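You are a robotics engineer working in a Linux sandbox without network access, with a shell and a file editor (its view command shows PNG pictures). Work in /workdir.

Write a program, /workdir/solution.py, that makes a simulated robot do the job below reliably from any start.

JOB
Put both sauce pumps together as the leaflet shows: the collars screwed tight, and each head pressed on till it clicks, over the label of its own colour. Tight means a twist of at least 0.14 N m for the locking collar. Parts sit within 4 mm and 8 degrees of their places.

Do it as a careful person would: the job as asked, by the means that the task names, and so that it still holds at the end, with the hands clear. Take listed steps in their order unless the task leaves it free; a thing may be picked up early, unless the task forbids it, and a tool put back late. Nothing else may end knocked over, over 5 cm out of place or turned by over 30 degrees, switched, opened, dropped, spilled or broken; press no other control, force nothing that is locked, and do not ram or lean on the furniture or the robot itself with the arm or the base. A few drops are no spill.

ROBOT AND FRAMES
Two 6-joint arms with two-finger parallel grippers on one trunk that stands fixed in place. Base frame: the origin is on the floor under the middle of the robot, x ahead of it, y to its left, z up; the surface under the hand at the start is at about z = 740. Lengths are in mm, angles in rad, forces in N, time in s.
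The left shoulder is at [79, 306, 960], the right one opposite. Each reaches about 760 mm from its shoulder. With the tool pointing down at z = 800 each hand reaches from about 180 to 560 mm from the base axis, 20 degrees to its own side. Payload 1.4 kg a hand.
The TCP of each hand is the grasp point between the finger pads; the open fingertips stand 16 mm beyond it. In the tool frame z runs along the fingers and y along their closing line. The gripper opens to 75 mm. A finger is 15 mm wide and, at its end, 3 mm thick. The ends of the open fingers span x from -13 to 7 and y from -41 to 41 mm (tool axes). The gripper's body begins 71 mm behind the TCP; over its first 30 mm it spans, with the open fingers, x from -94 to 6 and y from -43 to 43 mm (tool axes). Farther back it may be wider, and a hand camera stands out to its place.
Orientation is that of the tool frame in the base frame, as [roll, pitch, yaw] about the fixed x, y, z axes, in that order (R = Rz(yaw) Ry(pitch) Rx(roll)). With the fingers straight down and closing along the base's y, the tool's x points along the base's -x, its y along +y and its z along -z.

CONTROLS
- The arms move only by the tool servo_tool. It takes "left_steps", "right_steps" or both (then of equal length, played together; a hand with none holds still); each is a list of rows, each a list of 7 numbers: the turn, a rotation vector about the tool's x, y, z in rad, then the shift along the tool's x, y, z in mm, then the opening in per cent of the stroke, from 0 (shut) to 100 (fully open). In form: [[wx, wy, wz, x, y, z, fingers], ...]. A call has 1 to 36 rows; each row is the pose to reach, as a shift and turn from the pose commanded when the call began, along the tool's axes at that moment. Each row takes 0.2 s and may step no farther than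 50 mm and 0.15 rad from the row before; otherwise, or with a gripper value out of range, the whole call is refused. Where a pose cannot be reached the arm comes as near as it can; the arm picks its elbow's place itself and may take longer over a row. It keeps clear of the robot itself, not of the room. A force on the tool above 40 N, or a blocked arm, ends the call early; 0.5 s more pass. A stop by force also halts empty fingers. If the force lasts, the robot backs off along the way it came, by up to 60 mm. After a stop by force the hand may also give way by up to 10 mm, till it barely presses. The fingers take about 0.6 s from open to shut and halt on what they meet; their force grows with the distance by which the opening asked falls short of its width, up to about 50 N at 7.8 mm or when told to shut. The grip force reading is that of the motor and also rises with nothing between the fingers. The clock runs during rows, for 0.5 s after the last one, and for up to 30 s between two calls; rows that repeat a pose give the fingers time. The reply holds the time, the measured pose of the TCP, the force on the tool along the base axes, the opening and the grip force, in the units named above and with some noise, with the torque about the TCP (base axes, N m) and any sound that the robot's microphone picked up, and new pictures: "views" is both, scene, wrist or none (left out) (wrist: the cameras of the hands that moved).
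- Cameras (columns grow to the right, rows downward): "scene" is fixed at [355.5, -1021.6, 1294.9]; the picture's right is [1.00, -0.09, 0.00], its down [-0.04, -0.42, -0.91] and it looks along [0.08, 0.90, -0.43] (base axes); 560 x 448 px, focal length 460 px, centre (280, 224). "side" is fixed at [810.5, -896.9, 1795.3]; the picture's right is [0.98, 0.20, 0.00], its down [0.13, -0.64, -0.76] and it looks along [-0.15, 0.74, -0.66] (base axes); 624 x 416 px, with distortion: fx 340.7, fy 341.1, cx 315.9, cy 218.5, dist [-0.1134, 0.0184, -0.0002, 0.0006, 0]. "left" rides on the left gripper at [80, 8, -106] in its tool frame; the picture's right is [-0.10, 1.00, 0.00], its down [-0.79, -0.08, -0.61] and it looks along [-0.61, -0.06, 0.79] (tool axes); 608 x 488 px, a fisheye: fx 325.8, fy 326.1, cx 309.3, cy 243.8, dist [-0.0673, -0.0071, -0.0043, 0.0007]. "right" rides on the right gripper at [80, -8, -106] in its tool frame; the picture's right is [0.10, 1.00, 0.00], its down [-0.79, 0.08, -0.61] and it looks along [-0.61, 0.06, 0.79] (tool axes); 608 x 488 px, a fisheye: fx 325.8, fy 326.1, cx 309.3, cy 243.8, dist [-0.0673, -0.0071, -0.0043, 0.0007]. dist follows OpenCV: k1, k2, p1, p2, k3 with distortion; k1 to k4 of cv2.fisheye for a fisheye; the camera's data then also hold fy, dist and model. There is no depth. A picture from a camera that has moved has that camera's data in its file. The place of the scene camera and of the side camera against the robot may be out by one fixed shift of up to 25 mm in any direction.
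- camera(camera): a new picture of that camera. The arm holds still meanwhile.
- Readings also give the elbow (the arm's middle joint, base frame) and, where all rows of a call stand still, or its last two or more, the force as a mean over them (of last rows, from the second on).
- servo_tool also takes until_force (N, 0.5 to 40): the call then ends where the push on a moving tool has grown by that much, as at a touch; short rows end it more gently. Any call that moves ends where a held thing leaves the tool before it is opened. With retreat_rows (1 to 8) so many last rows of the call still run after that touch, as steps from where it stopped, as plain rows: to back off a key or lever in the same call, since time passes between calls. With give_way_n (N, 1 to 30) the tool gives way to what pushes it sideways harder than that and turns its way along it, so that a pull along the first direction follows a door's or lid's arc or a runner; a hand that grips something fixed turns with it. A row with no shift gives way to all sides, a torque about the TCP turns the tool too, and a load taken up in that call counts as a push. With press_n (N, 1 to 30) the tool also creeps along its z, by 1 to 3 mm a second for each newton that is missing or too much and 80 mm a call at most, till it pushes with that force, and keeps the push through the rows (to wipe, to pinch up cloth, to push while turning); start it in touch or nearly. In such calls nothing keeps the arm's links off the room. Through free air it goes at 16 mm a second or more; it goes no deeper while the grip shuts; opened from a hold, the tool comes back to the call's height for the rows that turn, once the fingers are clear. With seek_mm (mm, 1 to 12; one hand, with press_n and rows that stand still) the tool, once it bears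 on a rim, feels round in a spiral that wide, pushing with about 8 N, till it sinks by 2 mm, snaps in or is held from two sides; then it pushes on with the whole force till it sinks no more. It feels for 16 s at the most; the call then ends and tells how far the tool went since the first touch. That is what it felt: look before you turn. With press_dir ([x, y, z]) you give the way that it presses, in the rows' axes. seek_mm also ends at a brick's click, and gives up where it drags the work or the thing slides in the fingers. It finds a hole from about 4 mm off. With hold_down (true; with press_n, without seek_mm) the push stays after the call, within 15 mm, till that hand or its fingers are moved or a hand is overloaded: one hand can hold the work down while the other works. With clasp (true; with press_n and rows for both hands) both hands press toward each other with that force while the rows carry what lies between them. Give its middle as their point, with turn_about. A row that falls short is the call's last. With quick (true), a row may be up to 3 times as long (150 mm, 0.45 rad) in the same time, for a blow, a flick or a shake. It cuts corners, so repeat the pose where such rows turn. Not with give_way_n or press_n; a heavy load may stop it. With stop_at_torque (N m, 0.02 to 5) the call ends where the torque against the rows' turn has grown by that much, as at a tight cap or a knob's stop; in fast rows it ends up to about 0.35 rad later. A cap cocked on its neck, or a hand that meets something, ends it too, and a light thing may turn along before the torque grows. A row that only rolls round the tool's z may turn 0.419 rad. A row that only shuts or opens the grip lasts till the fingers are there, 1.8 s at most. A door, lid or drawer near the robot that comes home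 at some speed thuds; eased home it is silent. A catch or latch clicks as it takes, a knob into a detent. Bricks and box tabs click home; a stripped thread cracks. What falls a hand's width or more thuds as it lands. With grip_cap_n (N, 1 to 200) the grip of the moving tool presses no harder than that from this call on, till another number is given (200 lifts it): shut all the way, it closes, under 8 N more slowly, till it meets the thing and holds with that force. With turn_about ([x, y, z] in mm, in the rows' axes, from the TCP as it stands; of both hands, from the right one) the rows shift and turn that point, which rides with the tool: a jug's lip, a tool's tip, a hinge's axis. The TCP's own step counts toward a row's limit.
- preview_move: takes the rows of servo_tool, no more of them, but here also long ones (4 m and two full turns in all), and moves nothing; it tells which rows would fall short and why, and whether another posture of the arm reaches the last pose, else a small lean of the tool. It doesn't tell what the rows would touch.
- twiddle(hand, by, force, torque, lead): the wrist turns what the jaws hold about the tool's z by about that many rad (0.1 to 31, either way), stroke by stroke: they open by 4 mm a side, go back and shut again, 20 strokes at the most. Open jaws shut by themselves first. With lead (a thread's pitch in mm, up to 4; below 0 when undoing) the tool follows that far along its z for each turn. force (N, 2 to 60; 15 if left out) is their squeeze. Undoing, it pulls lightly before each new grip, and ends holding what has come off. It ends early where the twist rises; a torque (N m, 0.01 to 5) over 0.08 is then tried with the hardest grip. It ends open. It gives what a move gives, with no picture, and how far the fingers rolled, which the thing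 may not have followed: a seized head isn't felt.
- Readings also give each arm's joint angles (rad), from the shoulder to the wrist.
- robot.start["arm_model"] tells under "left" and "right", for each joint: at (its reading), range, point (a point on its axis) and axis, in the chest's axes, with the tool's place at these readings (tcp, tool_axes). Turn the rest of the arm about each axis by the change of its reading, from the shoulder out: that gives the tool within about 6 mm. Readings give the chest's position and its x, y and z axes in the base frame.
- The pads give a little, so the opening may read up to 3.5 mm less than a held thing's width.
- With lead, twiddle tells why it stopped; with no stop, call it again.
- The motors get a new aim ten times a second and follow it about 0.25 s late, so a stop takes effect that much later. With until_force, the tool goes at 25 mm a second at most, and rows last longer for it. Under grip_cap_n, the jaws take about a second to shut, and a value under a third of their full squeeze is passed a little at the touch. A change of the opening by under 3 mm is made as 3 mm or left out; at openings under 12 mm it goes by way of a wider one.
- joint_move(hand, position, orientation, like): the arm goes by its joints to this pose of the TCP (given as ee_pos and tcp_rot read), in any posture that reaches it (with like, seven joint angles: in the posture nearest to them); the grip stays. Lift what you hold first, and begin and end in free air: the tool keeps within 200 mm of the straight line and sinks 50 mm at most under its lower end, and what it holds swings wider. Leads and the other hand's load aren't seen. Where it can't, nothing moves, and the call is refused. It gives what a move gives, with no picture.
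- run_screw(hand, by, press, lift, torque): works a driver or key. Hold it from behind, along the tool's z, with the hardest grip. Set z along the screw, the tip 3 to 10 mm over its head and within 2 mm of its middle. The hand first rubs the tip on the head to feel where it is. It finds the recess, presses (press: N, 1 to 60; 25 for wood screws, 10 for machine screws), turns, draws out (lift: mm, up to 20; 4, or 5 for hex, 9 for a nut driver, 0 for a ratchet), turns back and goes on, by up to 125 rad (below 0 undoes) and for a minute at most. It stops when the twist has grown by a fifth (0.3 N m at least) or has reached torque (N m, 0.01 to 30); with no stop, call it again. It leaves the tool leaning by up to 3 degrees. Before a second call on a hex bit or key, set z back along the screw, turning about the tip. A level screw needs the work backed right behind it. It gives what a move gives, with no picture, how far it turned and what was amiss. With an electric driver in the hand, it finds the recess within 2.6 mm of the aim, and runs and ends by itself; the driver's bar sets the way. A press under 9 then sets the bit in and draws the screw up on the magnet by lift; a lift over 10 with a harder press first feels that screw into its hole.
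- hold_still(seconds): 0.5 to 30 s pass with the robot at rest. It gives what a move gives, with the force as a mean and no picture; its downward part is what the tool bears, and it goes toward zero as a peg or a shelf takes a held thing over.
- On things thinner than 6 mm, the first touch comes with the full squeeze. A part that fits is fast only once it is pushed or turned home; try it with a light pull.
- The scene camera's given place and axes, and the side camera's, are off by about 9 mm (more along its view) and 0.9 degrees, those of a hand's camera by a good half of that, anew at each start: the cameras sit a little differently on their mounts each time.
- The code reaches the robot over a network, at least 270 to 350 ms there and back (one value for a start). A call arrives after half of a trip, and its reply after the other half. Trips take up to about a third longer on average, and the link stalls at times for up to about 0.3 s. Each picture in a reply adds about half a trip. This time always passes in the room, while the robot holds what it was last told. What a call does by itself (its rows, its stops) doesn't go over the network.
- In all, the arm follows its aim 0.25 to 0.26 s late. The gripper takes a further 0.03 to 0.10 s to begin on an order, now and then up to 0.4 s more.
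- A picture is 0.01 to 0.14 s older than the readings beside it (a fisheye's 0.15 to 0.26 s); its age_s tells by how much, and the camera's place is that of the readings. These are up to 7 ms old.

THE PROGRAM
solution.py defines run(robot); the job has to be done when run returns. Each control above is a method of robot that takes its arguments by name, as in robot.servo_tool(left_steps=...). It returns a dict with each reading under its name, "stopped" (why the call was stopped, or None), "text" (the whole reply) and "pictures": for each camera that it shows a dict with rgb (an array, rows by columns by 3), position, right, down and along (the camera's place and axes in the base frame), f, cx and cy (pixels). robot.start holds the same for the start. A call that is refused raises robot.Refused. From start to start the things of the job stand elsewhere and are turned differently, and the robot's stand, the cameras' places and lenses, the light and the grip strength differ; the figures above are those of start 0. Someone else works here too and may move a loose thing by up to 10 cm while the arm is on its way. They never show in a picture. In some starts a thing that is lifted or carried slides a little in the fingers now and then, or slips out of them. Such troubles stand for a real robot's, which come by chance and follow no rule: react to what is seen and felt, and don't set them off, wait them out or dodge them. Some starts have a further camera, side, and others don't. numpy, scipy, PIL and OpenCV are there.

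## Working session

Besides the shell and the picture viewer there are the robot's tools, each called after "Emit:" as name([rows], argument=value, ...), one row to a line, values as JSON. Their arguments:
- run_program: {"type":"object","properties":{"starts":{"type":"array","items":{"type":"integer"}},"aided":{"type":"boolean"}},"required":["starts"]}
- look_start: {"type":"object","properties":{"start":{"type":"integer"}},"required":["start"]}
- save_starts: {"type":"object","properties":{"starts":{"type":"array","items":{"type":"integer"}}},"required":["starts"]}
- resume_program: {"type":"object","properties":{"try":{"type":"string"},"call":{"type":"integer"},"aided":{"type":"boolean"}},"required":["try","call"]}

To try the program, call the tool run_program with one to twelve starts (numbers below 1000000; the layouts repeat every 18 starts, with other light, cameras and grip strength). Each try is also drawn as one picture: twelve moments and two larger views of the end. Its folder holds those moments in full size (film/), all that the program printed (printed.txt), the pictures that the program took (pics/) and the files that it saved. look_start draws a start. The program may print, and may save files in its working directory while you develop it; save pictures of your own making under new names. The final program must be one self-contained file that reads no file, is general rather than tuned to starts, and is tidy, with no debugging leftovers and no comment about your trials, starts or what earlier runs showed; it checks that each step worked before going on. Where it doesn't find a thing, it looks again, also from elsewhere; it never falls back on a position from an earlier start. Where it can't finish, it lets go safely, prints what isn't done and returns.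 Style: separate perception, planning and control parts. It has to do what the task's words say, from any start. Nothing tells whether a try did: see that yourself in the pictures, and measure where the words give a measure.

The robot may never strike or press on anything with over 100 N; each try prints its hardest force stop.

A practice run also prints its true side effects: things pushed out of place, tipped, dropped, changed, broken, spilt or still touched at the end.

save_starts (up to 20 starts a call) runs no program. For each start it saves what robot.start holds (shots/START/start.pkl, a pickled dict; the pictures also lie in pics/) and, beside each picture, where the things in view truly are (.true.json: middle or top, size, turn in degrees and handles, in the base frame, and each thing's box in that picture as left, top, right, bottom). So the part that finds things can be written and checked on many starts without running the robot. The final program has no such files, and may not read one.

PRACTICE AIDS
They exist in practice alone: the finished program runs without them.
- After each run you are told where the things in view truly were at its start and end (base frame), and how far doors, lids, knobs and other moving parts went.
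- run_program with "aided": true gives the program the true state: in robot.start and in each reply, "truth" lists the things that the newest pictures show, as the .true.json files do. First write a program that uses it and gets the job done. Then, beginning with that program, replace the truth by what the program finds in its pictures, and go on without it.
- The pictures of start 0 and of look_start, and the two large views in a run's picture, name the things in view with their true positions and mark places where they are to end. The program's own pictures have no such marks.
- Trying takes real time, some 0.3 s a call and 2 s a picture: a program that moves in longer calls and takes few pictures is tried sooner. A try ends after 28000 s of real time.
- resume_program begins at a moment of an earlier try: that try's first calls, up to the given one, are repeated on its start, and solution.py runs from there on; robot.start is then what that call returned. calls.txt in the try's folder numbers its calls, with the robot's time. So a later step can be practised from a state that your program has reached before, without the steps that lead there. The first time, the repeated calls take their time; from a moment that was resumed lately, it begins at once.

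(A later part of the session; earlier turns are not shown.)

```bash
cd /workdir && cat src/a_geometry.py src/b_arm.py src/c_shapes.py
```

```text
"""Puts two sauce pumps together as their leaflet shows, with two soft arms and their hand cameras."""

import itertools
from collections import namedtuple

import cv2
import numpy as np
from scipy import ndimage
from scipy.linalg import block_diag
from scipy.spatial import ConvexHull

# ======================================================================
# Geometry (mm, rad; poses are 4 x 4 matrices)
# ======================================================================

EX, EY, EZ = np.eye(3)
FINGERS_DOWN = np.diag([-1.0, 1.0, -1.0])


def unit(v):
    v = np.asarray(v, float)
    return v / (np.linalg.norm(v, axis=-1, keepdims=True) + 1e-12)


def wrap(angle, period=2 * np.pi):
    return (angle + period / 2) % period - period / 2


def rotation(vector):
    return cv2.Rodrigues(np.asarray(vector, float))[0]


def rotation_vector(matrix):
    axis = np.array([matrix[2, 1] - matrix[1, 2], matrix[0, 2] - matrix[2, 0], matrix[1, 0] - matrix[0, 1]]) / 2
    sine, cosine = np.linalg.norm(axis), (np.trace(matrix) - 1) / 2
    if cosine < -0.99:
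        return cv2.Rodrigues(np.ascontiguousarray(matrix))[0].ravel()
    return axis * (np.arctan2(sine, cosine) / sine if sine > 1e-9 else 1.0)


def pose(position=(0, 0, 0), turn=None):
    result = np.eye(4)
    result[:3, 3] = position
    if turn is not None:
        result[:3, :3] = turn
    return result


def upright(x, y, z, yaw=0.0):
    return pose((x, y, z), rotation(EZ * yaw))


def inverse(p):
    return pose(-p[:3, :3].T @ p[:3, 3], p[:3, :3].T)


def apply(p, points):
    return np.asarray(points, float) @ p[:3, :3].T + p[:3, 3]


def nudged(p, twist):
    """The pose shifted by twist[:3] and turned about its own origin by twist[3:]."""
    return pose(p[:3, 3] + twist[:3], rotation(twist[3:]) @ p[:3, :3])


def difference(p, reference):
    """The twist that nudges reference to p."""
    return np.r_[p[:3, 3] - reference[:3, 3], rotation_vector(p[:3, :3] @ reference[:3, :3].T)]


def shifted(p, shift):
    return pose(p[:3, 3] + shift, p[:3, :3])


def yaw_of(p):
    return np.arctan2(p[1, 0] - p[0, 1], p[0, 0] + p[1, 1])


def tilt_of(p):
    return np.arccos(np.clip(p[2, 2], -1, 1))


def cross_matrix(v):
    return np.array([[0, -v[2], v[1]], [v[2], 0, -v[0]], [-v[1], v[0], 0]])


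def about(point):
    """Turns a twist about the base frame's origin into the same twist about a point."""
    return np.block([[np.eye(3), -cross_matrix(point)], [np.zeros((3, 3)), np.eye(3)]])


class Solid:
    """A convex body round some points: its half-spaces, and points along its edges."""

    def __init__(self, points, spacing=5.0):
        self.points = np.asarray(points, float)
        hull = ConvexHull(self.points)
        self.planes = np.unique(hull.equations.round(4), axis=0)
        self.middle = (self.points.min(0) + self.points.max(0)) / 2
        self.radius = np.linalg.norm(self.points - self.middle, axis=1).max()
        lines = []
        for face, neighbours in enumerate(hull.neighbors):
            for corner, other in enumerate(neighbours):
                if other > face and hull.equations[face, :3] @ hull.equations[other, :3] < 0.999:
                    start, end = self.points[np.delete(hull.simplices[face], corner)]
                    lines.append(np.linspace(start, end, 2 + int(np.linalg.norm(end - start) / spacing)))
        self.outline = np.unique(np.vstack(lines).round(2), axis=0)

    def distance(self, points):
        """A lower bound of the distance to each point, negative inside."""
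        return (points @ self.planes[:, :3].T + self.planes[:, 3]).max(-1)

    def hides(self, eye, points, margin):
        """Whether the body, grown by margin, stands between the eye and each point."""
        start = self.planes[:, :3] @ eye + self.planes[:, 3] - margin
        rate = (points - eye) @ self.planes[:, :3].T + 1e-9
        crossing = -start / rate
        enter = np.where(rate < 0, crossing, 0).max(1)
        leave = np.where(rate > 0, crossing, 1).min(1)
        return enter < np.minimum(leave, 1)


def block(low, high, spacing=5.0):
    return Solid(list(itertools.product(*zip(low, high))), spacing)


def drum(radius, bottom, top, frame=np.eye(4), top_radius=None, spacing=8.0):
    angles = np.arange(16) * np.pi / 8
    rings = ((radius, bottom), (top_radius or radius, top))
    return Solid(apply(frame, [(r * np.cos(a), r * np.sin(a), z) for r, z in rings for a in angles]), spacing)


class Bulk:
    """Solids at their places; each piece is (solid, pose)."""

    def __init__(self, pieces=()):
        self.pieces = list(pieces)
        self.middles = np.array([apply(place, solid.middle) for solid, place in self.pieces]).reshape(-1, 3)
        self.radii = np.array([solid.radius for solid, _ in self.pieces])

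    def __add__(self, other):
        return Bulk(self.pieces + other.pieces)

    def lowest(self):
        return min((solid.points @ place[2, :3]).min() + place[2, 3] for solid, place in self.pieces)

    def corners(self):
        return np.vstack([apply(place, solid.points) for solid, place in self.pieces])

    def gap(self, other, enough):
        """The distance to another bulk (negative where they overlap), but no more than enough."""
        apart = np.linalg.norm(self.middles[:, None] - other.middles, axis=2) - self.radii[:, None] - other.radii
        for i, k in np.argwhere(apart < enough):
            (first, first_place), (second, second_place) = self.pieces[i], other.pieces[k]
            forth = inverse(second_place) @ first_place
            back = inverse(forth)
            if max(second.distance(apply(forth, first.middle)) - first.radius,
                   first.distance(apply(back, second.middle)) - second.radius) < enough:
                enough = min(enough, second.distance(apply(forth, first.outline)).min(),
                             first.distance(apply(back, second.outline)).min())
        return enough

    def hides(self, eye, points, margin):
        """Whether any of it stands between the eye and each point."""
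        hidden = np.zeros(len(points), bool)
        if not self.pieces:
            return hidden
        sight, to_middles = points - eye, self.middles - eye
        lengths = (sight * sight).sum(1)[:, None]
        products = sight @ to_middles.T
        along = np.clip(products / lengths, 0, 1)
        near = along * (along * lengths - 2 * products) + (to_middles ** 2).sum(1) < (self.radii + abs(margin)) ** 2
        for k in np.flatnonzero(near.any(0)):
            solid, back, asked = self.pieces[k][0], inverse(self.pieces[k][1]), near[:, k] & ~hidden
            hidden[asked] = solid.hides(apply(back, eye), apply(back, points[asked]), margin)
        return hidden


# ======================================================================
# The arms' geometry
# ======================================================================

SQUARE_POSTURE = np.array([0, 0, 1, 1, 1, 0]) * np.pi / 2


def swing(axis, point, angle):
    """The motion of a turn about a line."""
    turn = rotation(axis * angle)
    return pose(point - turn @ point, turn)


class Kinematics:
    """An arm as it is built: a turning base, three joints in one upright plane, and two at the wrist."""

    def __init__(self, model, chest):
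        self.indices = [i for i, axis in enumerate(model["axis"]) if any(axis)]
        self.first_joints = np.array(model["at"])[self.indices]
        self.range = np.array(model["range"])[self.indices]
        self.zero = self.first_joints
        self.points = np.array(model["point"])[self.indices] + chest
        self.axes = unit(np.array(model["axis"])[self.indices])
        self.zero_tool = pose(np.add(model["tcp"], chest), np.array(model["tool_axes"]).T)
        tool, self.points, axes = self.forward(SQUARE_POSTURE)
        self.zero, self.axes, self.zero_tool = SQUARE_POSTURE, axes.round(), pose(tool[:3, 3], tool[:3, :3].round())
        self.points[:, 1] = self.points[0, 1]
        self.points[4:] = (self.points[5, 0], self.points[0, 1], self.points[4, 2])
        self.base = self.points[0]
        self.wrist = apply(inverse(self.zero_tool), self.points[5])

    def forward(self, joints):
        """The tool's pose, and a point on each joint's axis with the axis."""
        motion, points, axes = np.eye(4), [], []
        for axis, point, angle in zip(self.axes, self.points, joints - self.zero):
            points.append(motion[:3, :3] @ point + motion[:3, 3])
            axes.append(motion[:3, :3] @ axis)
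            motion = motion @ swing(axis, point, angle)
        return motion @ self.zero_tool, np.array(points), np.array(axes)

    def tool(self, joints):
        return self.forward(joints)[0]

    def jacobian(self, joints, point):
        """The twist about a point for a turn of each joint."""
        _, points, axes = self.forward(joints)
        return np.vstack([np.cross(axes, point - points).T, axes.T])

    def gravity(self, joints):
        """Roughly the torque (N m) that the arm's own weight puts on each joint."""
        tool, points, axes = self.forward(joints)
        centres = np.array([points[0], (points[1] + points[2]) / 2, (points[2] + points[3]) / 2, points[4], points[5],
                            apply(tool, (-44, 0, -90))])
        weights = np.triu(np.tile([0, 1.2, 0.9, 0.45, 0.4, 0.7], (6, 1))) * 9.81e-3
        moments = weights @ centres - weights.sum(1)[:, None] * points
        return axes[:, 1] * moments[:, 0] - axes[:, 0] * moments[:, 1]

    def solve(self, tools):
        """The joints for one tool pose or many; NaN where the arm is too short."""
        tools = np.asarray(tools)
        wrist = tools[..., :3, :3] @ self.wrist + tools[..., :3, 3]
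        out, across = wrist[..., 0] - self.base[0], wrist[..., 1] - self.base[1]
        yaw = np.arctan2(across, out)
        turn = tools[..., :3, :3] @ self.zero_tool[:3, :3].T
        cos, sin = np.cos(yaw)[..., None], np.sin(yaw)[..., None]
        ahead, aside = cos * turn[..., 0, :] + sin * turn[..., 1, :], cos * turn[..., 1, :] - sin * turn[..., 0, :]
        pitch = np.arctan2(ahead[..., 2], turn[..., 2, 2])
        lean, roll = np.arcsin(np.clip(-aside[..., 2], -1, 1)), np.arctan2(aside[..., 0], aside[..., 1])
        shoulder, elbow, knuckle, hinge = self.points[1:5, 2] + 1j * (self.points[1:5, 0] - self.base[0])
        upper, fore = elbow - shoulder, knuckle - elbow
        goal = wrist[..., 2] + 1j * np.hypot(out, across) - (hinge - knuckle) * np.exp(1j * pitch) - shoulder
        cosine = (abs(goal) ** 2 - abs(upper) ** 2 - abs(fore) ** 2) / (2 * abs(upper) * abs(fore))
        bend = np.arccos(np.where(abs(cosine) < 1, cosine, np.nan)) - np.angle(fore / upper)
        lift = np.angle(goal) - np.angle(upper + fore * np.exp(1j * np.nan_to_num(bend)))
        angles = np.stack([yaw, lift, bend, pitch - lift - bend, lean, roll], -1)
        return self.zero + angles * self.axes.sum(1)

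    def leeway(self, joints):
        """How far (rad) the joints are from their ends and the arm from being stretched; negative if beyond."""
        ends = np.minimum(joints - self.range[:, 0], self.range[:, 1] - joints).min(-1)
        return np.nan_to_num(np.minimum(ends, (joints[..., 2] - 0.45) / 2), nan=-1)


def finger_piece(*sections):
    """A piece of a finger in tool axes, its pad at y = 0; a section is (z, the x of its back, its thickness)."""
    return Solid([(x, y, z) for z, back, thickness in sections for x in (back, 7) for y in (0, thickness)], 3.0)


FINGER = (finger_piece((16, -6.5, 2.6), (-9, -28, 7.2)), finger_piece((-9, -28, 7.2), (-50, -65, 24), (-71, -85, 25)))
PAD = np.array([-1.0, 0, 10])
FINGERTIP_CORNERS = np.array([(7, 0, 16), (-6.5, 0, 16), (-28, 0, -9)])
PALM = (block((-95, -46, -101), (8, 46, -64), 8.0), drum(33, -205, -101, pose((-44, 0, 0)), spacing=16.0))
CAMERA_BODY = block((-17, -17, -22), (17, 17, 3))
CAMERA_STALK = block((0, -12, -124), (75, 12, -108), 8.0)
LINK = drum(44, -30, 285, spacing=25.0)
KNUCKLE = drum(44, -40, 100, spacing=20.0)
WRIST_MOTOR = drum(36, 0, 108, spacing=20.0)
OTHER_FINGER = tuple(Solid(piece.points * (1, -1, 1), 3.0) for piece in FINGER)
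FULL_OPENING = 75.0


def gripper_bulk(tool, opening):
    one, other = (tool @ pose((0, sign * opening / 2, 0)) for sign in (1, -1))
    return Bulk([(piece, one) for piece in FINGER] + [(piece, other) for piece in OTHER_FINGER]
                + [(piece, tool) for piece in PALM])


def pointing(origin, direction):
    """A pose whose z runs along a direction."""
    z = unit(direction)
    x = unit(np.cross(EY if abs(z[1]) < 0.9 else EX, z))
    return pose(origin, np.array([x, np.cross(z, x), z]).T)


def link_bulk(points, axes):
    """The arm from its shoulder to its wrist."""
    forward = axes[4] * np.sign(axes[4] @ np.cross(axes[3], points[3] - points[4]))
    return Bulk([(LINK, pointing(points[1], points[2] - points[1])), (LINK, pointing(points[2], points[3] - points[2])),
                 (KNUCKLE, pointing(points[3], points[4] - points[3])), (WRIST_MOTOR, pointing(points[4], forward))])


# ======================================================================
# Perception: what the things look like
# ======================================================================

# The contrast to expect at an edge. Where both of its faces show, the cues before SEAM count as ANY;
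# a RIM's top is lighter than its wall, and a LIP is lighter than all that shows beside it.
ANY, DARK, RED, YELLOW, CREAM, SEAM, WIRE, RIM, LIP = range(9)


def rounded_rectangle(half_x, half_y, radius=0.0, middle=(0, 0)):
    """Corner points, anticlockwise."""
    corners = []
    for k, (sx, sy) in enumerate(((1, 1), (-1, 1), (-1, -1), (1, -1))):
        for a in (k + np.linspace(0, 1, 4 if radius > 6 else 2 if radius else 1)) * np.pi / 2:
            corners.append((sx * (half_x - radius) + radius * np.cos(a), sy * (half_y - radius) + radius * np.sin(a)))
    return np.array(corners) + middle


class Shape:
    """The edges that a thing shows and the solids with which it hides others; origin at its foot.

    An edge point is a row of: place, tangent, the normals of the two faces that meet there,
    the way out of the thing, the contrast to expect (cue), and the length that it stands for.
    """

    def __init__(self, spacing=2.5):
        self.spacing = spacing
        self.rows = []
        self.cones = []
        self.solids = []

    def edge(self, start, end, face, other_face, cue, out=None):
        start, end = np.asarray(start, float), np.asarray(end, float)
        length = np.linalg.norm(end - start)
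        count = max(1, round(length / self.spacing))
        out = unit(np.add(face, other_face)) if out is None else out
        for k in range(count):
            place = start + (end - start) * (k + 0.5) / count
            self.rows.append(np.r_[place, (end - start) / length, face, other_face, out, cue, length / count])

    def rim(self, outline, z, cue, face=EZ, hole=False, painted=False):
        """A level edge round an outline."""
        for a, b in zip(outline, np.roll(outline, -1, 0)):
            side = unit([b[1] - a[1], a[0] - b[0], 0]) * (-1 if hole else 1)
            self.edge((*a, z), (*b, z), face, 0 * side if painted else side, cue, side if painted else None)

    def prism(self, outline, bottom, top, cue, foot=True, top_outline=None, top_cue=None):
        top_outline = outline if top_outline is None else top_outline
        self.rim(top_outline, top, cue if top_cue is None else top_cue)
        if foot:
            self.rim(outline, bottom, cue, -EZ)
        sides = [unit([b[1] - a[1], a[0] - b[0], 0]) for a, b in zip(outline, np.roll(outline, -1, 0))]
        for k, (low, high) in enumerate(zip(outline, top_outline)):
            self.edge((*low, bottom), (*high, top), sides[k - 1], sides[k], cue)
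        self.solids.append(Solid([(*corner, bottom) for corner in outline] + [(*corner, top) for corner in top_outline]))

    def ring(self, radius, z, cue, face=(0, 1), other_face=(1, 0), frame=np.eye(4)):
        """A circular edge; the faces' normals are given as (outward, upward)."""
        count = max(16, round(2 * np.pi * radius / self.spacing * 1.3))
        for a in np.arange(count) * 2 * np.pi / count:
            radial = frame[:3, :3] @ (np.cos(a), np.sin(a), 0)
            first, second = (f[0] * radial + f[1] * frame[:3, 2] for f in (face, other_face))
            self.rows.append(np.r_[frame[:3, 3] + radius * radial + z * frame[:3, 2], np.cross(frame[:3, 2], radial),
                                   first, second, unit(first + second), cue, 2 * np.pi * radius / count])

    def rounded_corners(self, half_x, half_y, radius, bottom, top, cue):
        for k, (sx, sy) in enumerate(((1, 1), (-1, 1), (-1, -1), (1, -1))):
            frame = upright(sx * (half_x - radius), sy * (half_y - radius), 0, (k + 0.5) * np.pi / 2)
            self.cones.append((frame, radius, radius, bottom, top, (1, 0), cue, np.pi / 4))

    def turned(self, radius, bottom, top, cue, top_radius=None, frame=np.eye(4), ends=(True, True)):
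        """A cylinder or cone."""
        top_radius = top_radius or radius
        wall = unit([top - bottom, radius - top_radius])
        self.cones.append((frame, radius, top_radius, bottom, top, wall, cue, np.pi))
        self.solids.append(drum(radius, bottom, top, frame, top_radius))
        if ends[0]:
            self.ring(radius, bottom, cue, (0, -1), wall, frame)
        if ends[1]:
            self.ring(top_radius, top, cue, (0, 1), wall, frame)

    def seen_from(self, eye):
        """Place, tangent, way out, cue and length of the edge points that face the eye."""
        if isinstance(self.rows, list):
            self.rows = np.array(self.rows).reshape(-1, 17)
        sight = unit(eye - self.rows[:, :3])
        first, second = (sight * self.rows[:, 6:9]).sum(1), (sight * self.rows[:, 9:12]).sum(1)
        rows = self.rows[:, [0, 1, 2, 3, 4, 5, 12, 13, 14, 15, 16]]
        crease = (first > 0) & (second > 0)
        rows[np.where(crease, rows[:, 9] < SEAM, rows[:, 9] == RIM), 9] = ANY
        rows[crease, 6:9] = unit(self.rows[crease, 9:12] - self.rows[crease, 6:9])
        rows[crease, 10] *= 0.5
        parts = [rows[(np.maximum(first, second) > 0.03) & ~(crease & (np.minimum(first, second) < 0.2))]]
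        for frame, radius, top_radius, bottom, top, wall, cue, arc in self.cones:
            x, y, z = apply(inverse(frame), eye)
            cosine = (radius - wall[1] / wall[0] * (z - bottom)) / (np.hypot(x, y) + 1e-9)
            if abs(cosine) > 0.95:
                continue
            count = max(1, round((top - bottom) / self.spacing))
            sides = wrap(np.arctan2(y, x) + np.arccos(cosine) * np.array([1, -1]))
            for a in sides[np.abs(sides) <= arc]:
                radial = np.array([np.cos(a), np.sin(a), 0])
                start, end = apply(frame, [radius * radial + bottom * EZ, top_radius * radial + top * EZ])
                places = start + np.outer((np.arange(count) + 0.5) / count, end - start)
                rest = np.r_[unit(end - start), frame[:3, :3] @ radial, cue, (top - bottom) / count]
                parts.append(np.c_[places, np.tile(rest, (count, 1))])
        return np.vstack(parts)

    def bulk(self, place):
        return Bulk((solid, place) for solid in self.solids)


class Group:
    """Shapes at their places, as one shape."""

    def __init__(self, members):
        self.members = members

    def seen_from(self, eye):
        parts = [shape.seen_from(apply(inverse(place), eye)) for shape, place in self.members]
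        for rows, (_, place) in zip(parts, self.members):
            rows[:, :9] = rows[:, :9] @ block_diag(*[place[:3, :3].T] * 3) + np.r_[place[:3, 3], np.zeros(6)]
        return np.vstack(parts)

    def bulk(self, place):
        return Bulk((solid, place @ own) for shape, own in self.members for solid in shape.solids)


TABLE = 740.0
TRAY_FLOOR = 4.0
TRAY_HALF = np.array([130.5, 161.9])
CUPS = {"piston": (12, 5, 14.0), "spring": (85, 60, 14.0), "barrel": (12, 100, 17.7)}
BAY_X = {"yellow": -52.3, "red": 52.3}


def stand_shape():
    shape = Shape(5)
    shape.prism(rounded_rectangle(105, 65), 0, 50, SEAM, foot=False)
    for x in BAY_X.values():
        shape.rim(rounded_rectangle(30.6, 44.6, 0, (x, 0)), 50, SEAM, hole=True)
    shape.spacing = 2.5
    for x, cue in ((BAY_X["yellow"], YELLOW), (BAY_X["red"], RED)):
        shape.rim(rounded_rectangle(42, 6.75, 0, (x, -55.4)), 50.2, cue, painted=True)
        label = rounded_rectangle(41.8, 15.8, 0, (x, 27.4))
        for a, b in zip(label, np.roll(label, -1, 0)):
            shape.edge((a[0], -65.2, a[1]), (b[0], -65.2, b[1]), -EY, 0 * EY, cue, unit([b[1] - a[1], 0, a[0] - b[0]]))
    return shape


def tray_shape(sign):
    """The left tray (sign 1) or its mirror image."""
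    shape = Shape(6)
    outline = rounded_rectangle(*TRAY_HALF, 15.4)
    shape.rim(outline, 12.15, DARK)
    shape.rim(outline, 1, DARK, -EZ)
    for axis, end in itertools.product((0, 1), (1, -1)):
        low, high = np.r_[-TRAY_HALF, 0], np.r_[TRAY_HALF, 12]
        low[axis], high[axis] = sorted(end * (TRAY_HALF[axis] - np.array([0, 8])))
        shape.solids.append(block(low, high, 8.0))
    shape.spacing = 2.5
    for x, y, radius in CUPS.values():
        shape.turned(radius, TRAY_FLOOR, 15.7, ANY, frame=pose((sign * x, y, 0)))
    return shape


def jar_shape():
    shape = Shape(3)
    outline = rounded_rectangle(29, 43, 2.7)
    shape.rim(outline, 0, ANY, -EZ)
    shape.rim(outline, 105, RIM)
    shape.rim(rounded_rectangle(26.4, 40.4, 1.5), 105, LIP, hole=True)
    shape.rounded_corners(29, 43, 2.7, 0, 105, ANY)
    shape.solids.append(Solid([(*corner, z) for corner in outline for z in (0, 105)]))
    return shape


def lid_shape():
    shape = Shape(3)
    shape.prism(rounded_rectangle(24.6, 38.7), 0, 6, DARK, top_outline=rounded_rectangle(25.8, 39.8))
    shape.prism(rounded_rectangle(29, 43), 6, 14, DARK, top_cue=ANY)
    shape.ring(13.4, 14, ANY, (0, 1), (-1, 0))
    for sign in (1, -1):
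        shape.prism(rounded_rectangle(16, 3, 0, (0, sign * 22)), 14, 21, ANY,
                    top_outline=rounded_rectangle(16, 2, 0, (0, sign * 23)))
    return shape


def barrel_shape():
    shape = Shape(2.5)
    shape.turned(13, 0, 80, ANY, ends=(True, False))
    shape.prism(rounded_rectangle(18, 18), 80, 87.7, ANY)
    shape.turned(13.1, 87.7, 110, ANY, ends=(False, True))
    shape.ring(10.9, 110, ANY, (0, 1), (-1, 0))
    return shape


def spring_shape():
    shape = Shape(3)
    shape.turned(8.8, 0, 60, WIRE)
    return shape


def piston_shape():
    shape = Shape(2)
    shape.turned(9.8, 0, 20, CREAM)
    shape.turned(6.05, 20, 76.7, CREAM, ends=(False, True))
    shape.turned(4.6, 76.7, 87.8, CREAM, ends=(False, True))
    return shape


def collar_shape():
    shape = Shape(2)
    shape.turned(18.9, 0, 16, DARK, ends=(True, False))
    shape.ring(18.9, 16, ANY)
    shape.ring(7, 16, ANY, (0, 1), (-1, 0))
    return shape


def head_shape(cue):
    """Its spout points along -y."""
    shape = Shape(2)
    shape.turned(14.8, 0, 23.6, cue, ends=(True, False))
    shape.ring(14.8, 23.6, cue, unit([1, 1]), (1, 0))
    shape.turned(14.8, 23.6, 28, cue, 10.9, ends=(False, True))
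    root, bend, tip = np.array([(0, 0, 19.3), (0, -49.7, 19.3), (0, -55.5, 9.75)])
    shape.turned(3.85, 15, 49.7, cue, frame=pointing(root, bend - root), ends=(False, False))
    shape.turned(3.85, 2, np.linalg.norm(tip - bend), cue, frame=pointing(bend, tip - bend), ends=(False, True))
    return shape


def fingers_shape(opening):
    """The fingers' outline as their own camera sees it, in tool axes."""
    lines = [(EY, [(7, 2.7, 14.5), (7, 7.2, -9), (7, 13, -25), (7, 21.6, -45)]), (EZ, [(5.2, 0.3, 16.1), (5.2, 2, 16.1)])]
    if opening > 20:
        lines.append((-EY, [(-7.6, 0, 14), (-23.5, 0.4, -3.8), (-45.3, 2, -28)]))
    shape = Shape(1.5)
    for (out, corners), mirror in itertools.product(lines, ((1, 1, 1), (1, -1, 1))):
        corners = (np.array(corners) + EY * opening / 2) * mirror
        for start, end in zip(corners, corners[1:]):
            shape.edge(start, end, EX, 0 * EX, ANY, out * mirror)
    return shape


# folds: how many turns about its axis leave it the same (0: it is round).
Kind = namedtuple("Kind", "name shape height folds")
STAND = Kind("stand", stand_shape(), 50, 1)
TRAYS = {"left": Kind("left tray", tray_shape(1), 12, 1), "right": Kind("right tray", tray_shape(-1), 12, 1)}
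JAR = Kind("jar", jar_shape(), 105, 2)
LID = Kind("lid", lid_shape(), 21, 2)
BARREL = Kind("barrel", barrel_shape(), 110, 4)
SPRING = Kind("spring", spring_shape(), 60, 0)
PISTON = Kind("piston", piston_shape(), 88, 0)
COLLAR = Kind("collar", collar_shape(), 16, 0)
HEADS = {"red": Kind("red head", head_shape(RED), 28, 1), "yellow": Kind("yellow head", head_shape(YELLOW), 28, 1)}
```

```bash
cd /workdir && cat src/i_hand.py src/j_eyes.py
```

```text
# ======================================================================
# Control: moving soft arms whose joints stick
# ======================================================================

# A moving joint trails its command by its friction, which grows with its load, and by what its weight pulls.
LAG = np.array([7.2, 7.8, 18.3, 19.5, 17.0, 14.3]) / 1000
LAG_BY_LOAD = np.array([0, 1.94, 0, 0, 8.0, 0]) / 1000
DROOP = np.array([0.3, -1.9, -23.6, 1.2, 0, 0.3]) / 1000
DROOP_BY_LOAD = np.array([0, -0.1, 4.0, -5.0, -3.0, 0]) / 1000
STIFFNESS = np.array([80.0, 80.0, 80.0, 12.0, 10.0, 10.0])
SHOULDER = 1
EVEN_WEIGHTS = np.diag([1, 1, 1, 35, 35, 35])
RUN_UPS = np.array(list(itertools.product((-1.5, -1, 1, 1.5), repeat=6))) * (0.02, 0.03, 0.03, 0.036, 0.036, 0.032)


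def learn_lag(learnt, ways, shortfall, gain):
    """Adds to what is learnt of the lag of each joint, backward and forward."""
    learnt += gain * np.clip(shortfall, -0.015, 0.015) * np.array([ways < 0, ways > 0])
    np.clip(learnt, -0.025, 0.025, out=learnt)


class Hand:
    """Drives one arm and its gripper. Rows count from the last command, so that is kept track of."""

    def __init__(self, robot, scene, side):
        self.robot, self.scene, self.side = robot, scene, side
        self.arm = scene.arms[side]
        self.kinematics = self.arm.kinematics
        self.command = self.kinematics.first_joints.copy()
        self.command_known = True
        self.opening = FULL_OPENING
        self.travel_lag, self.landing_lag = np.zeros((2, 2, 6))
        self.wrench = np.zeros(6)
        self.partner = None

    @property
    def joints(self):
        return self.arm.stance.joints

    @property
    def load(self):
        return next((thing for thing in self.scene.things if thing.holder is self.arm), None)

    def lag(self, joints, ways, learnt=None):
        """How far the command must be ahead of joints that turn these ways (-1, 0 or 1)."""
        load = self.kinematics.gravity(joints)
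        back, forth = self.travel_lag if learnt is None else learnt
        return (DROOP + DROOP_BY_LOAD * load + ways * (LAG + LAG_BY_LOAD * np.abs(load))
                + (back * (1 - ways) + forth * (1 + ways)) / 2)

    def read(self, reply):
        """Takes the readings of both arms, for an arm at rest creeps on."""
        for hand in (self, self.partner):
            joints = hand.kinematics.solve(read_tool(reply, hand.side))
            if not np.isnan(joints).any():
                drive = np.clip((hand.command - joints) / 0.01, -1, 1)
                self.scene.take_stances({hand.side: Stance(joints, drive, reply[hand.side + "_grip_width"])})
            hand.wrench = np.r_[reply[hand.side + "_ft_force"], reply[hand.side + "_moment"]]

    def play(self, commands, rest=1, **options):
        """Sends commanded postures as rows, and holds the last one for some more."""
        rows = [self.command]
        for command in commands:
            move = difference(self.kinematics.tool(command), self.kinematics.tool(rows[-1]))
            parts = int(np.ceil(max(np.linalg.norm(move[:3]) / 45, np.linalg.norm(move[3:]) / 0.135, 0.01)))
            rows.extend(np.linspace(rows[-1], command, parts + 1)[1:])
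        rows = np.clip(rows[1:] + rows[-1:] * rest, *(self.kinematics.range + (0.005, -0.005)).T)
        for first in range(0, len(rows), 36):
            back = inverse(self.kinematics.tool(self.command))
            moves = [back @ self.kinematics.tool(row) for row in rows[first:first + 36]]
            steps = [[*rotation_vector(move[:3, :3]), *move[:3, 3], self.opening / FULL_OPENING * 100] for move in moves]
            reply = self.robot.servo_tool(**{self.side + "_steps": np.array(steps).tolist()}, **options)
            self.command = rows[first:first + 36][-1]
            self.read(reply)
            if reply["stopped"] or "out of reach" in reply["text"]:
                self.command, self.command_known = self.joints + self.lag(self.joints, np.zeros(6)), False
                raise Snag(f"the {self.side} arm stopped: {reply['stopped'] or 'out of reach'}")
        return reply

    def effort(self, joints, force, point):
        """How much farther to command the joints for a point of the tool (in its frame) to bear down with a force."""
        place = apply(self.kinematics.tool(joints), point)
        return -force / 1000 * self.kinematics.jacobian(joints, place)[2] / STIFFNESS

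    def follow(self, path, pace=1.0, force=None, point=PAD, **options):
        """Moves through a dense path of postures; at pace 1 the tool goes some 170 mm a second.

        With a force, or two for its beginning and end, the move is in touch and bears down so hard at a point.
        """
        path = np.array(path)
        tools = [self.kinematics.tool(joints) for joints in path]
        moves = np.array([difference(b, a) for a, b in zip(tools, tools[1:])])
        rows = np.maximum(np.linalg.norm(moves[:, :3], axis=1) / 34, np.abs(np.diff(path, axis=0)).max(1) / 0.1) / pace
        rows = np.r_[0, np.cumsum(rows + 1e-6)]
        times = np.linspace(0, 1, 3 + int(1.25 * rows[-1]))
        times = rows[-1] * (times - 0.1 * np.sin(2 * np.pi * times))
        path = np.array([np.interp(times, rows, angles) for angles in path.T]).T
        ways, turned, commands = np.zeros(6), path[0], []
        for joints in path[1:]:
            moving = np.abs(joints - turned) > 0.002
            ways, turned = np.where(moving, np.sign(joints - turned), ways), np.where(moving, joints, turned)
            commands.append(joints + self.lag(joints, ways))
        if force is None:
            reply = self.play(commands, rest=2, **options)
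            learn_lag(self.travel_lag, ways, path[-1] - self.joints, 0.35)
            return reply
        first, last = np.broadcast_to(force, 2)
        commands = [command + self.effort(joints, first, point) for command, joints in zip(commands, path[1:])]
        rise = np.linspace(0, last - first, 1 + int(np.ceil(abs(last - first) / 2.5)))[1:]
        return self.play(commands + [commands[-1] + self.effort(path[-1], more, point) for more in rise], rest=2, **options)

    def regain_command(self):
        """After a stop the command is not known; a move by the joints, in free air, sets it anew."""
        if not self.command_known:
            tool = self.kinematics.tool(self.joints)
            roll, pitch = np.arctan2(tool[2, 1], tool[2, 2]), -np.arcsin(tool[2, 0])
            reply = self.robot.joint_move(hand=self.side, position=tool[:3, 3].tolist(),
                                          orientation=[roll, pitch, np.arctan2(tool[1, 0], tool[0, 0])])
            self.command, self.command_known = self.joints.copy(), True
            self.read(reply)

    def travel(self, goal, pace=1.0):
        """Goes to a posture by a clear route."""
        if np.abs(goal - self.joints).max() > 0.02:
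            self.follow(Space(self.scene, self.arm).route(goal, self.arm.stance.opening if self.load else self.opening), pace)
        self.regain_command()

    def withdraw(self):
        if np.abs(parked(self.arm) - self.joints).max() > 0.08:
            self.travel(parked(self.arm))

    def trace(self, tools, pace, force=None, point=PAD, **options):
        """Moves the tool through a dense row of true poses, the first of which is its own."""
        path = self.arm.joints_for(np.array(tools))
        path = path[:np.r_[self.kinematics.leeway(path[1:]) > -0.12, False].argmin() + 1]
        if len(path) < 2 or np.isnan(path).any():
            raise Snag(f"the {self.side} arm cannot reach there")
        return self.follow(path - path[0] + self.joints, pace, force, point, **options)

    def slide(self, target, pace=0.4, force=None, point=PAD):
        """Moves the tool in a straight line to a true pose."""
        twist = difference(target, self.arm.tool)
        shares = np.linspace(0, 1, 2 + int(max(np.linalg.norm(twist[:3]) / 4, np.linalg.norm(twist[3:]) / 0.03)))
        return self.trace([nudged(self.arm.tool, twist * share) for share in shares], pace, force, point)

    def miss(self, target, point):
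        """The twist about a point of the tool (in its frame) that would bring the tool to a pose."""
        return about(self.arm.tool[:3, :3] @ point) @ difference(target, self.arm.tool)

    def run_up(self, point):
        """Turns of all joints, none of them small, that together bring a point of the tool nearly straight down."""
        twists = RUN_UPS @ (about(apply(self.arm.tool, point)) @ self.arm.joint_rates()).T
        costs = (((twists + (0, 0, 13, 0, 0, 0)) * (1, 1, 0.5, 30, 30, 20)) ** 2).sum(1)
        return RUN_UPS[np.where(RUN_UPS[:, SHOULDER] > 0, costs, np.inf).argmin()]

    def land(self, target, run_up):
        """Backs off and comes to a pose again, for only joints that are under way stop where they should."""
        goal = self.joints + self.arm.errors[PLAY] * self.arm.stance.drive
        goal = goal + self.arm.joints_for(target) - self.arm.joints_for(self.arm.tool)
        if not self.kinematics.leeway(goal) > -0.12:
            raise Snag(f"the {self.side} arm cannot reach there")
        ways = np.sign(run_up)
        end = goal + self.lag(goal, ways, self.landing_lag) - self.arm.errors[PLAY] * ways
        self.play([*[goal - run_up + self.lag(goal, -ways)] * 3, *np.linspace(end - run_up, end, 8)[1:], end, end,
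                   goal + self.lag(goal, 0 * ways)], rest=0)
        return goal - self.joints

    def settle(self, target, point, within, weights=EVEN_WEIGHTS, tries=8):
        """Lands anew till the weighted miss at a point of the tool (in its frame) is within so many mm."""
        run_up = self.run_up(point)
        for count in range(tries):
            if np.linalg.norm(weights @ self.miss(target, point)) < within * (1 + 0.08 * count):
                break
            learn_lag(self.landing_lag, np.sign(run_up), self.land(target, run_up), max(0.6 - 0.1 * count, 0.3))

    def arc(self, point):
        """The twist about a point for each mm that the shoulder alone lifts it."""
        twist = about(point) @ self.arm.joint_rates()[:, SHOULDER]
        return twist / twist[2]

    def dip(self, point, depth):
        """Lowers a point by the shoulder alone: the other joints stay stuck, so the way is known exactly."""
        ways = np.eye(6)[SHOULDER] * np.sign(depth)
        turn = ways * abs(depth / (about(point) @ self.arm.joint_rates())[2, SHOULDER])
        start = self.joints + self.lag(self.joints, ways)
        self.play(np.linspace(start, start + turn, 4))

    def relax(self):
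        """Takes the push out of the joints without moving them."""
        self.play([self.joints + self.lag(self.joints, np.zeros(6))], rest=0)

    def set_opening(self, opening, **options):
        self.opening = min(opening, FULL_OPENING)
        return self.play([self.command], rest=4, **options)

    def picture(self):
        reply = self.play([], views="wrist")
        view = View(reply["pictures"][self.side], self.side, self.scene.stances())
        self.scene.aim(view)
        return view


# ======================================================================
# Control: looking
# ======================================================================

PARTS = {HEADS["yellow"]: 1, HEADS["red"]: 1, JAR: 2, LID: 2, BARREL: 2, COLLAR: 2, PISTON: 2, SPRING: 2}
SURE_FIT = 0.44
FRESH = spread(2.0, 0.3, 0.004, 0.04)


class Eyes:
    """Takes the hand cameras to where they are needed and keeps the scene up to date."""

    def __init__(self, scene, hands):
        self.scene, self.hands = scene, hands
        self.stand = None
        self.last_postures = {hand: hand.joints for hand in hands.values()}

    def look(self, hand, *focus):
        """Learns from a new picture, the things in focus last; gives the view and the fits."""
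        view = hand.picture()
        near = [thing for thing in self.scene.things if not thing.holder and not thing.lost
                and np.linalg.norm(thing.middle - view.camera[:3, 3]) < (550 if thing is self.stand else 420)]
        if near and np.abs(hand.joints - self.last_postures[hand]).max() > 0.1:
            self.scene.take_bearings(view, near)
        self.last_postures[hand] = hand.joints
        return view, self.scene.study(view, [thing for thing in near if thing not in focus] + list(focus), focus)

    def survey(self):
        """Finds the stand, the trays, the cloth and all parts."""
        views = []
        for hand in self.hands.values():
            hand.travel(parked(hand.arm))
        for hand in self.hands.values():
            for joints in survey_postures(hand.arm):
                hand.travel(joints)
                views.append(hand.picture())
            hand.travel(parked(hand.arm))
        self.stand = learn_layout(self.scene, views)
        if self.stand is None or len(trays_of(self.scene)) < 2:
            raise Snag("the stand and the two trays were not all found")
        self.scene.clutter = FloorPlan(views).cloth()
        spots = np.vstack([apply(tray.pose, [(x, y, 70) for x in (-110, 0, 110) for y in (-120, 0, 120)])
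                           for tray in trays_of(self.scene)])
        for enough in (1.0, 2.0, 3.0):
            self.fill_in(views, spots, enough, 5)
            plan = FloorPlan(views)
            for kind, count in PARTS.items():
                missing = count - sum(thing.kind is kind for thing in self.scene.things)
                for place, quality in find_parts(self.scene, plan, kind, missing)[:missing] if missing else ():
                    if quality > SURE_FIT:
                        self.scene.add(kind, place, FRESH)
            if len(self.scene.things) == 3 + sum(PARTS.values()):
                break
        review(self.scene, views)

    def fill_in(self, views, points, enough, most):
        """Adds views of the points that the views so far show worst, till all are shown well enough."""
        points = np.array(points)
        for _ in range(most):
            shown = sight_of(views, points)
            if not len(points) or shown.min() >= enough:
                break
            point, points = points[shown.argmin()], np.delete(points, shown.argmin(), 0)
            earlier = unit(np.array([view.camera[:3, 3] - point for view in views] + [-EZ]))
            hand = min((hand for hand in self.hands.values() if not hand.load),
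                       key=lambda hand: np.linalg.norm(hand.kinematics.base - point))
            space = Space(self.scene, hand.arm, floor=TABLE + 135)
            for joints in space.lookouts(point, hand.opening, lambda offsets: worth_of_sight(1.3 * offsets)
                                         * (1.3 - (unit(offsets) @ earlier.T).max(1)), 1, nearest=200):
                hand.travel(joints)
                views.append(self.look(hand)[0])

    def watch(self, worker, point, subjects, reserved):
        """Brings the other hand's camera to where it sees a point from the side of the working hand's."""
        hand = worker.partner
        own = unit(((worker.arm.tool @ worker.arm.eye)[:3, 3] - point) * (1, 1, 0))

        def worth(offsets):
            level, distance = unit(offsets * (1, 1, 0)), np.linalg.norm(offsets, axis=1)
            return (1.3 - (level @ own) ** 2) / distance * np.exp(-((offsets[:, 2] / distance - 0.4) / 0.55) ** 2)

        cover = worker.arm.bulk() + Bulk(piece for thing in self.scene.things if thing not in subjects
                                         for piece in thing.bulk().pieces)
        for joints in Space(self.scene, hand.arm, reserved=reserved).lookouts(point, hand.opening, worth, 4, cover):
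            try:
                hand.travel(joints)
                return hand
            except NoRoute:
                continue
        return None
```

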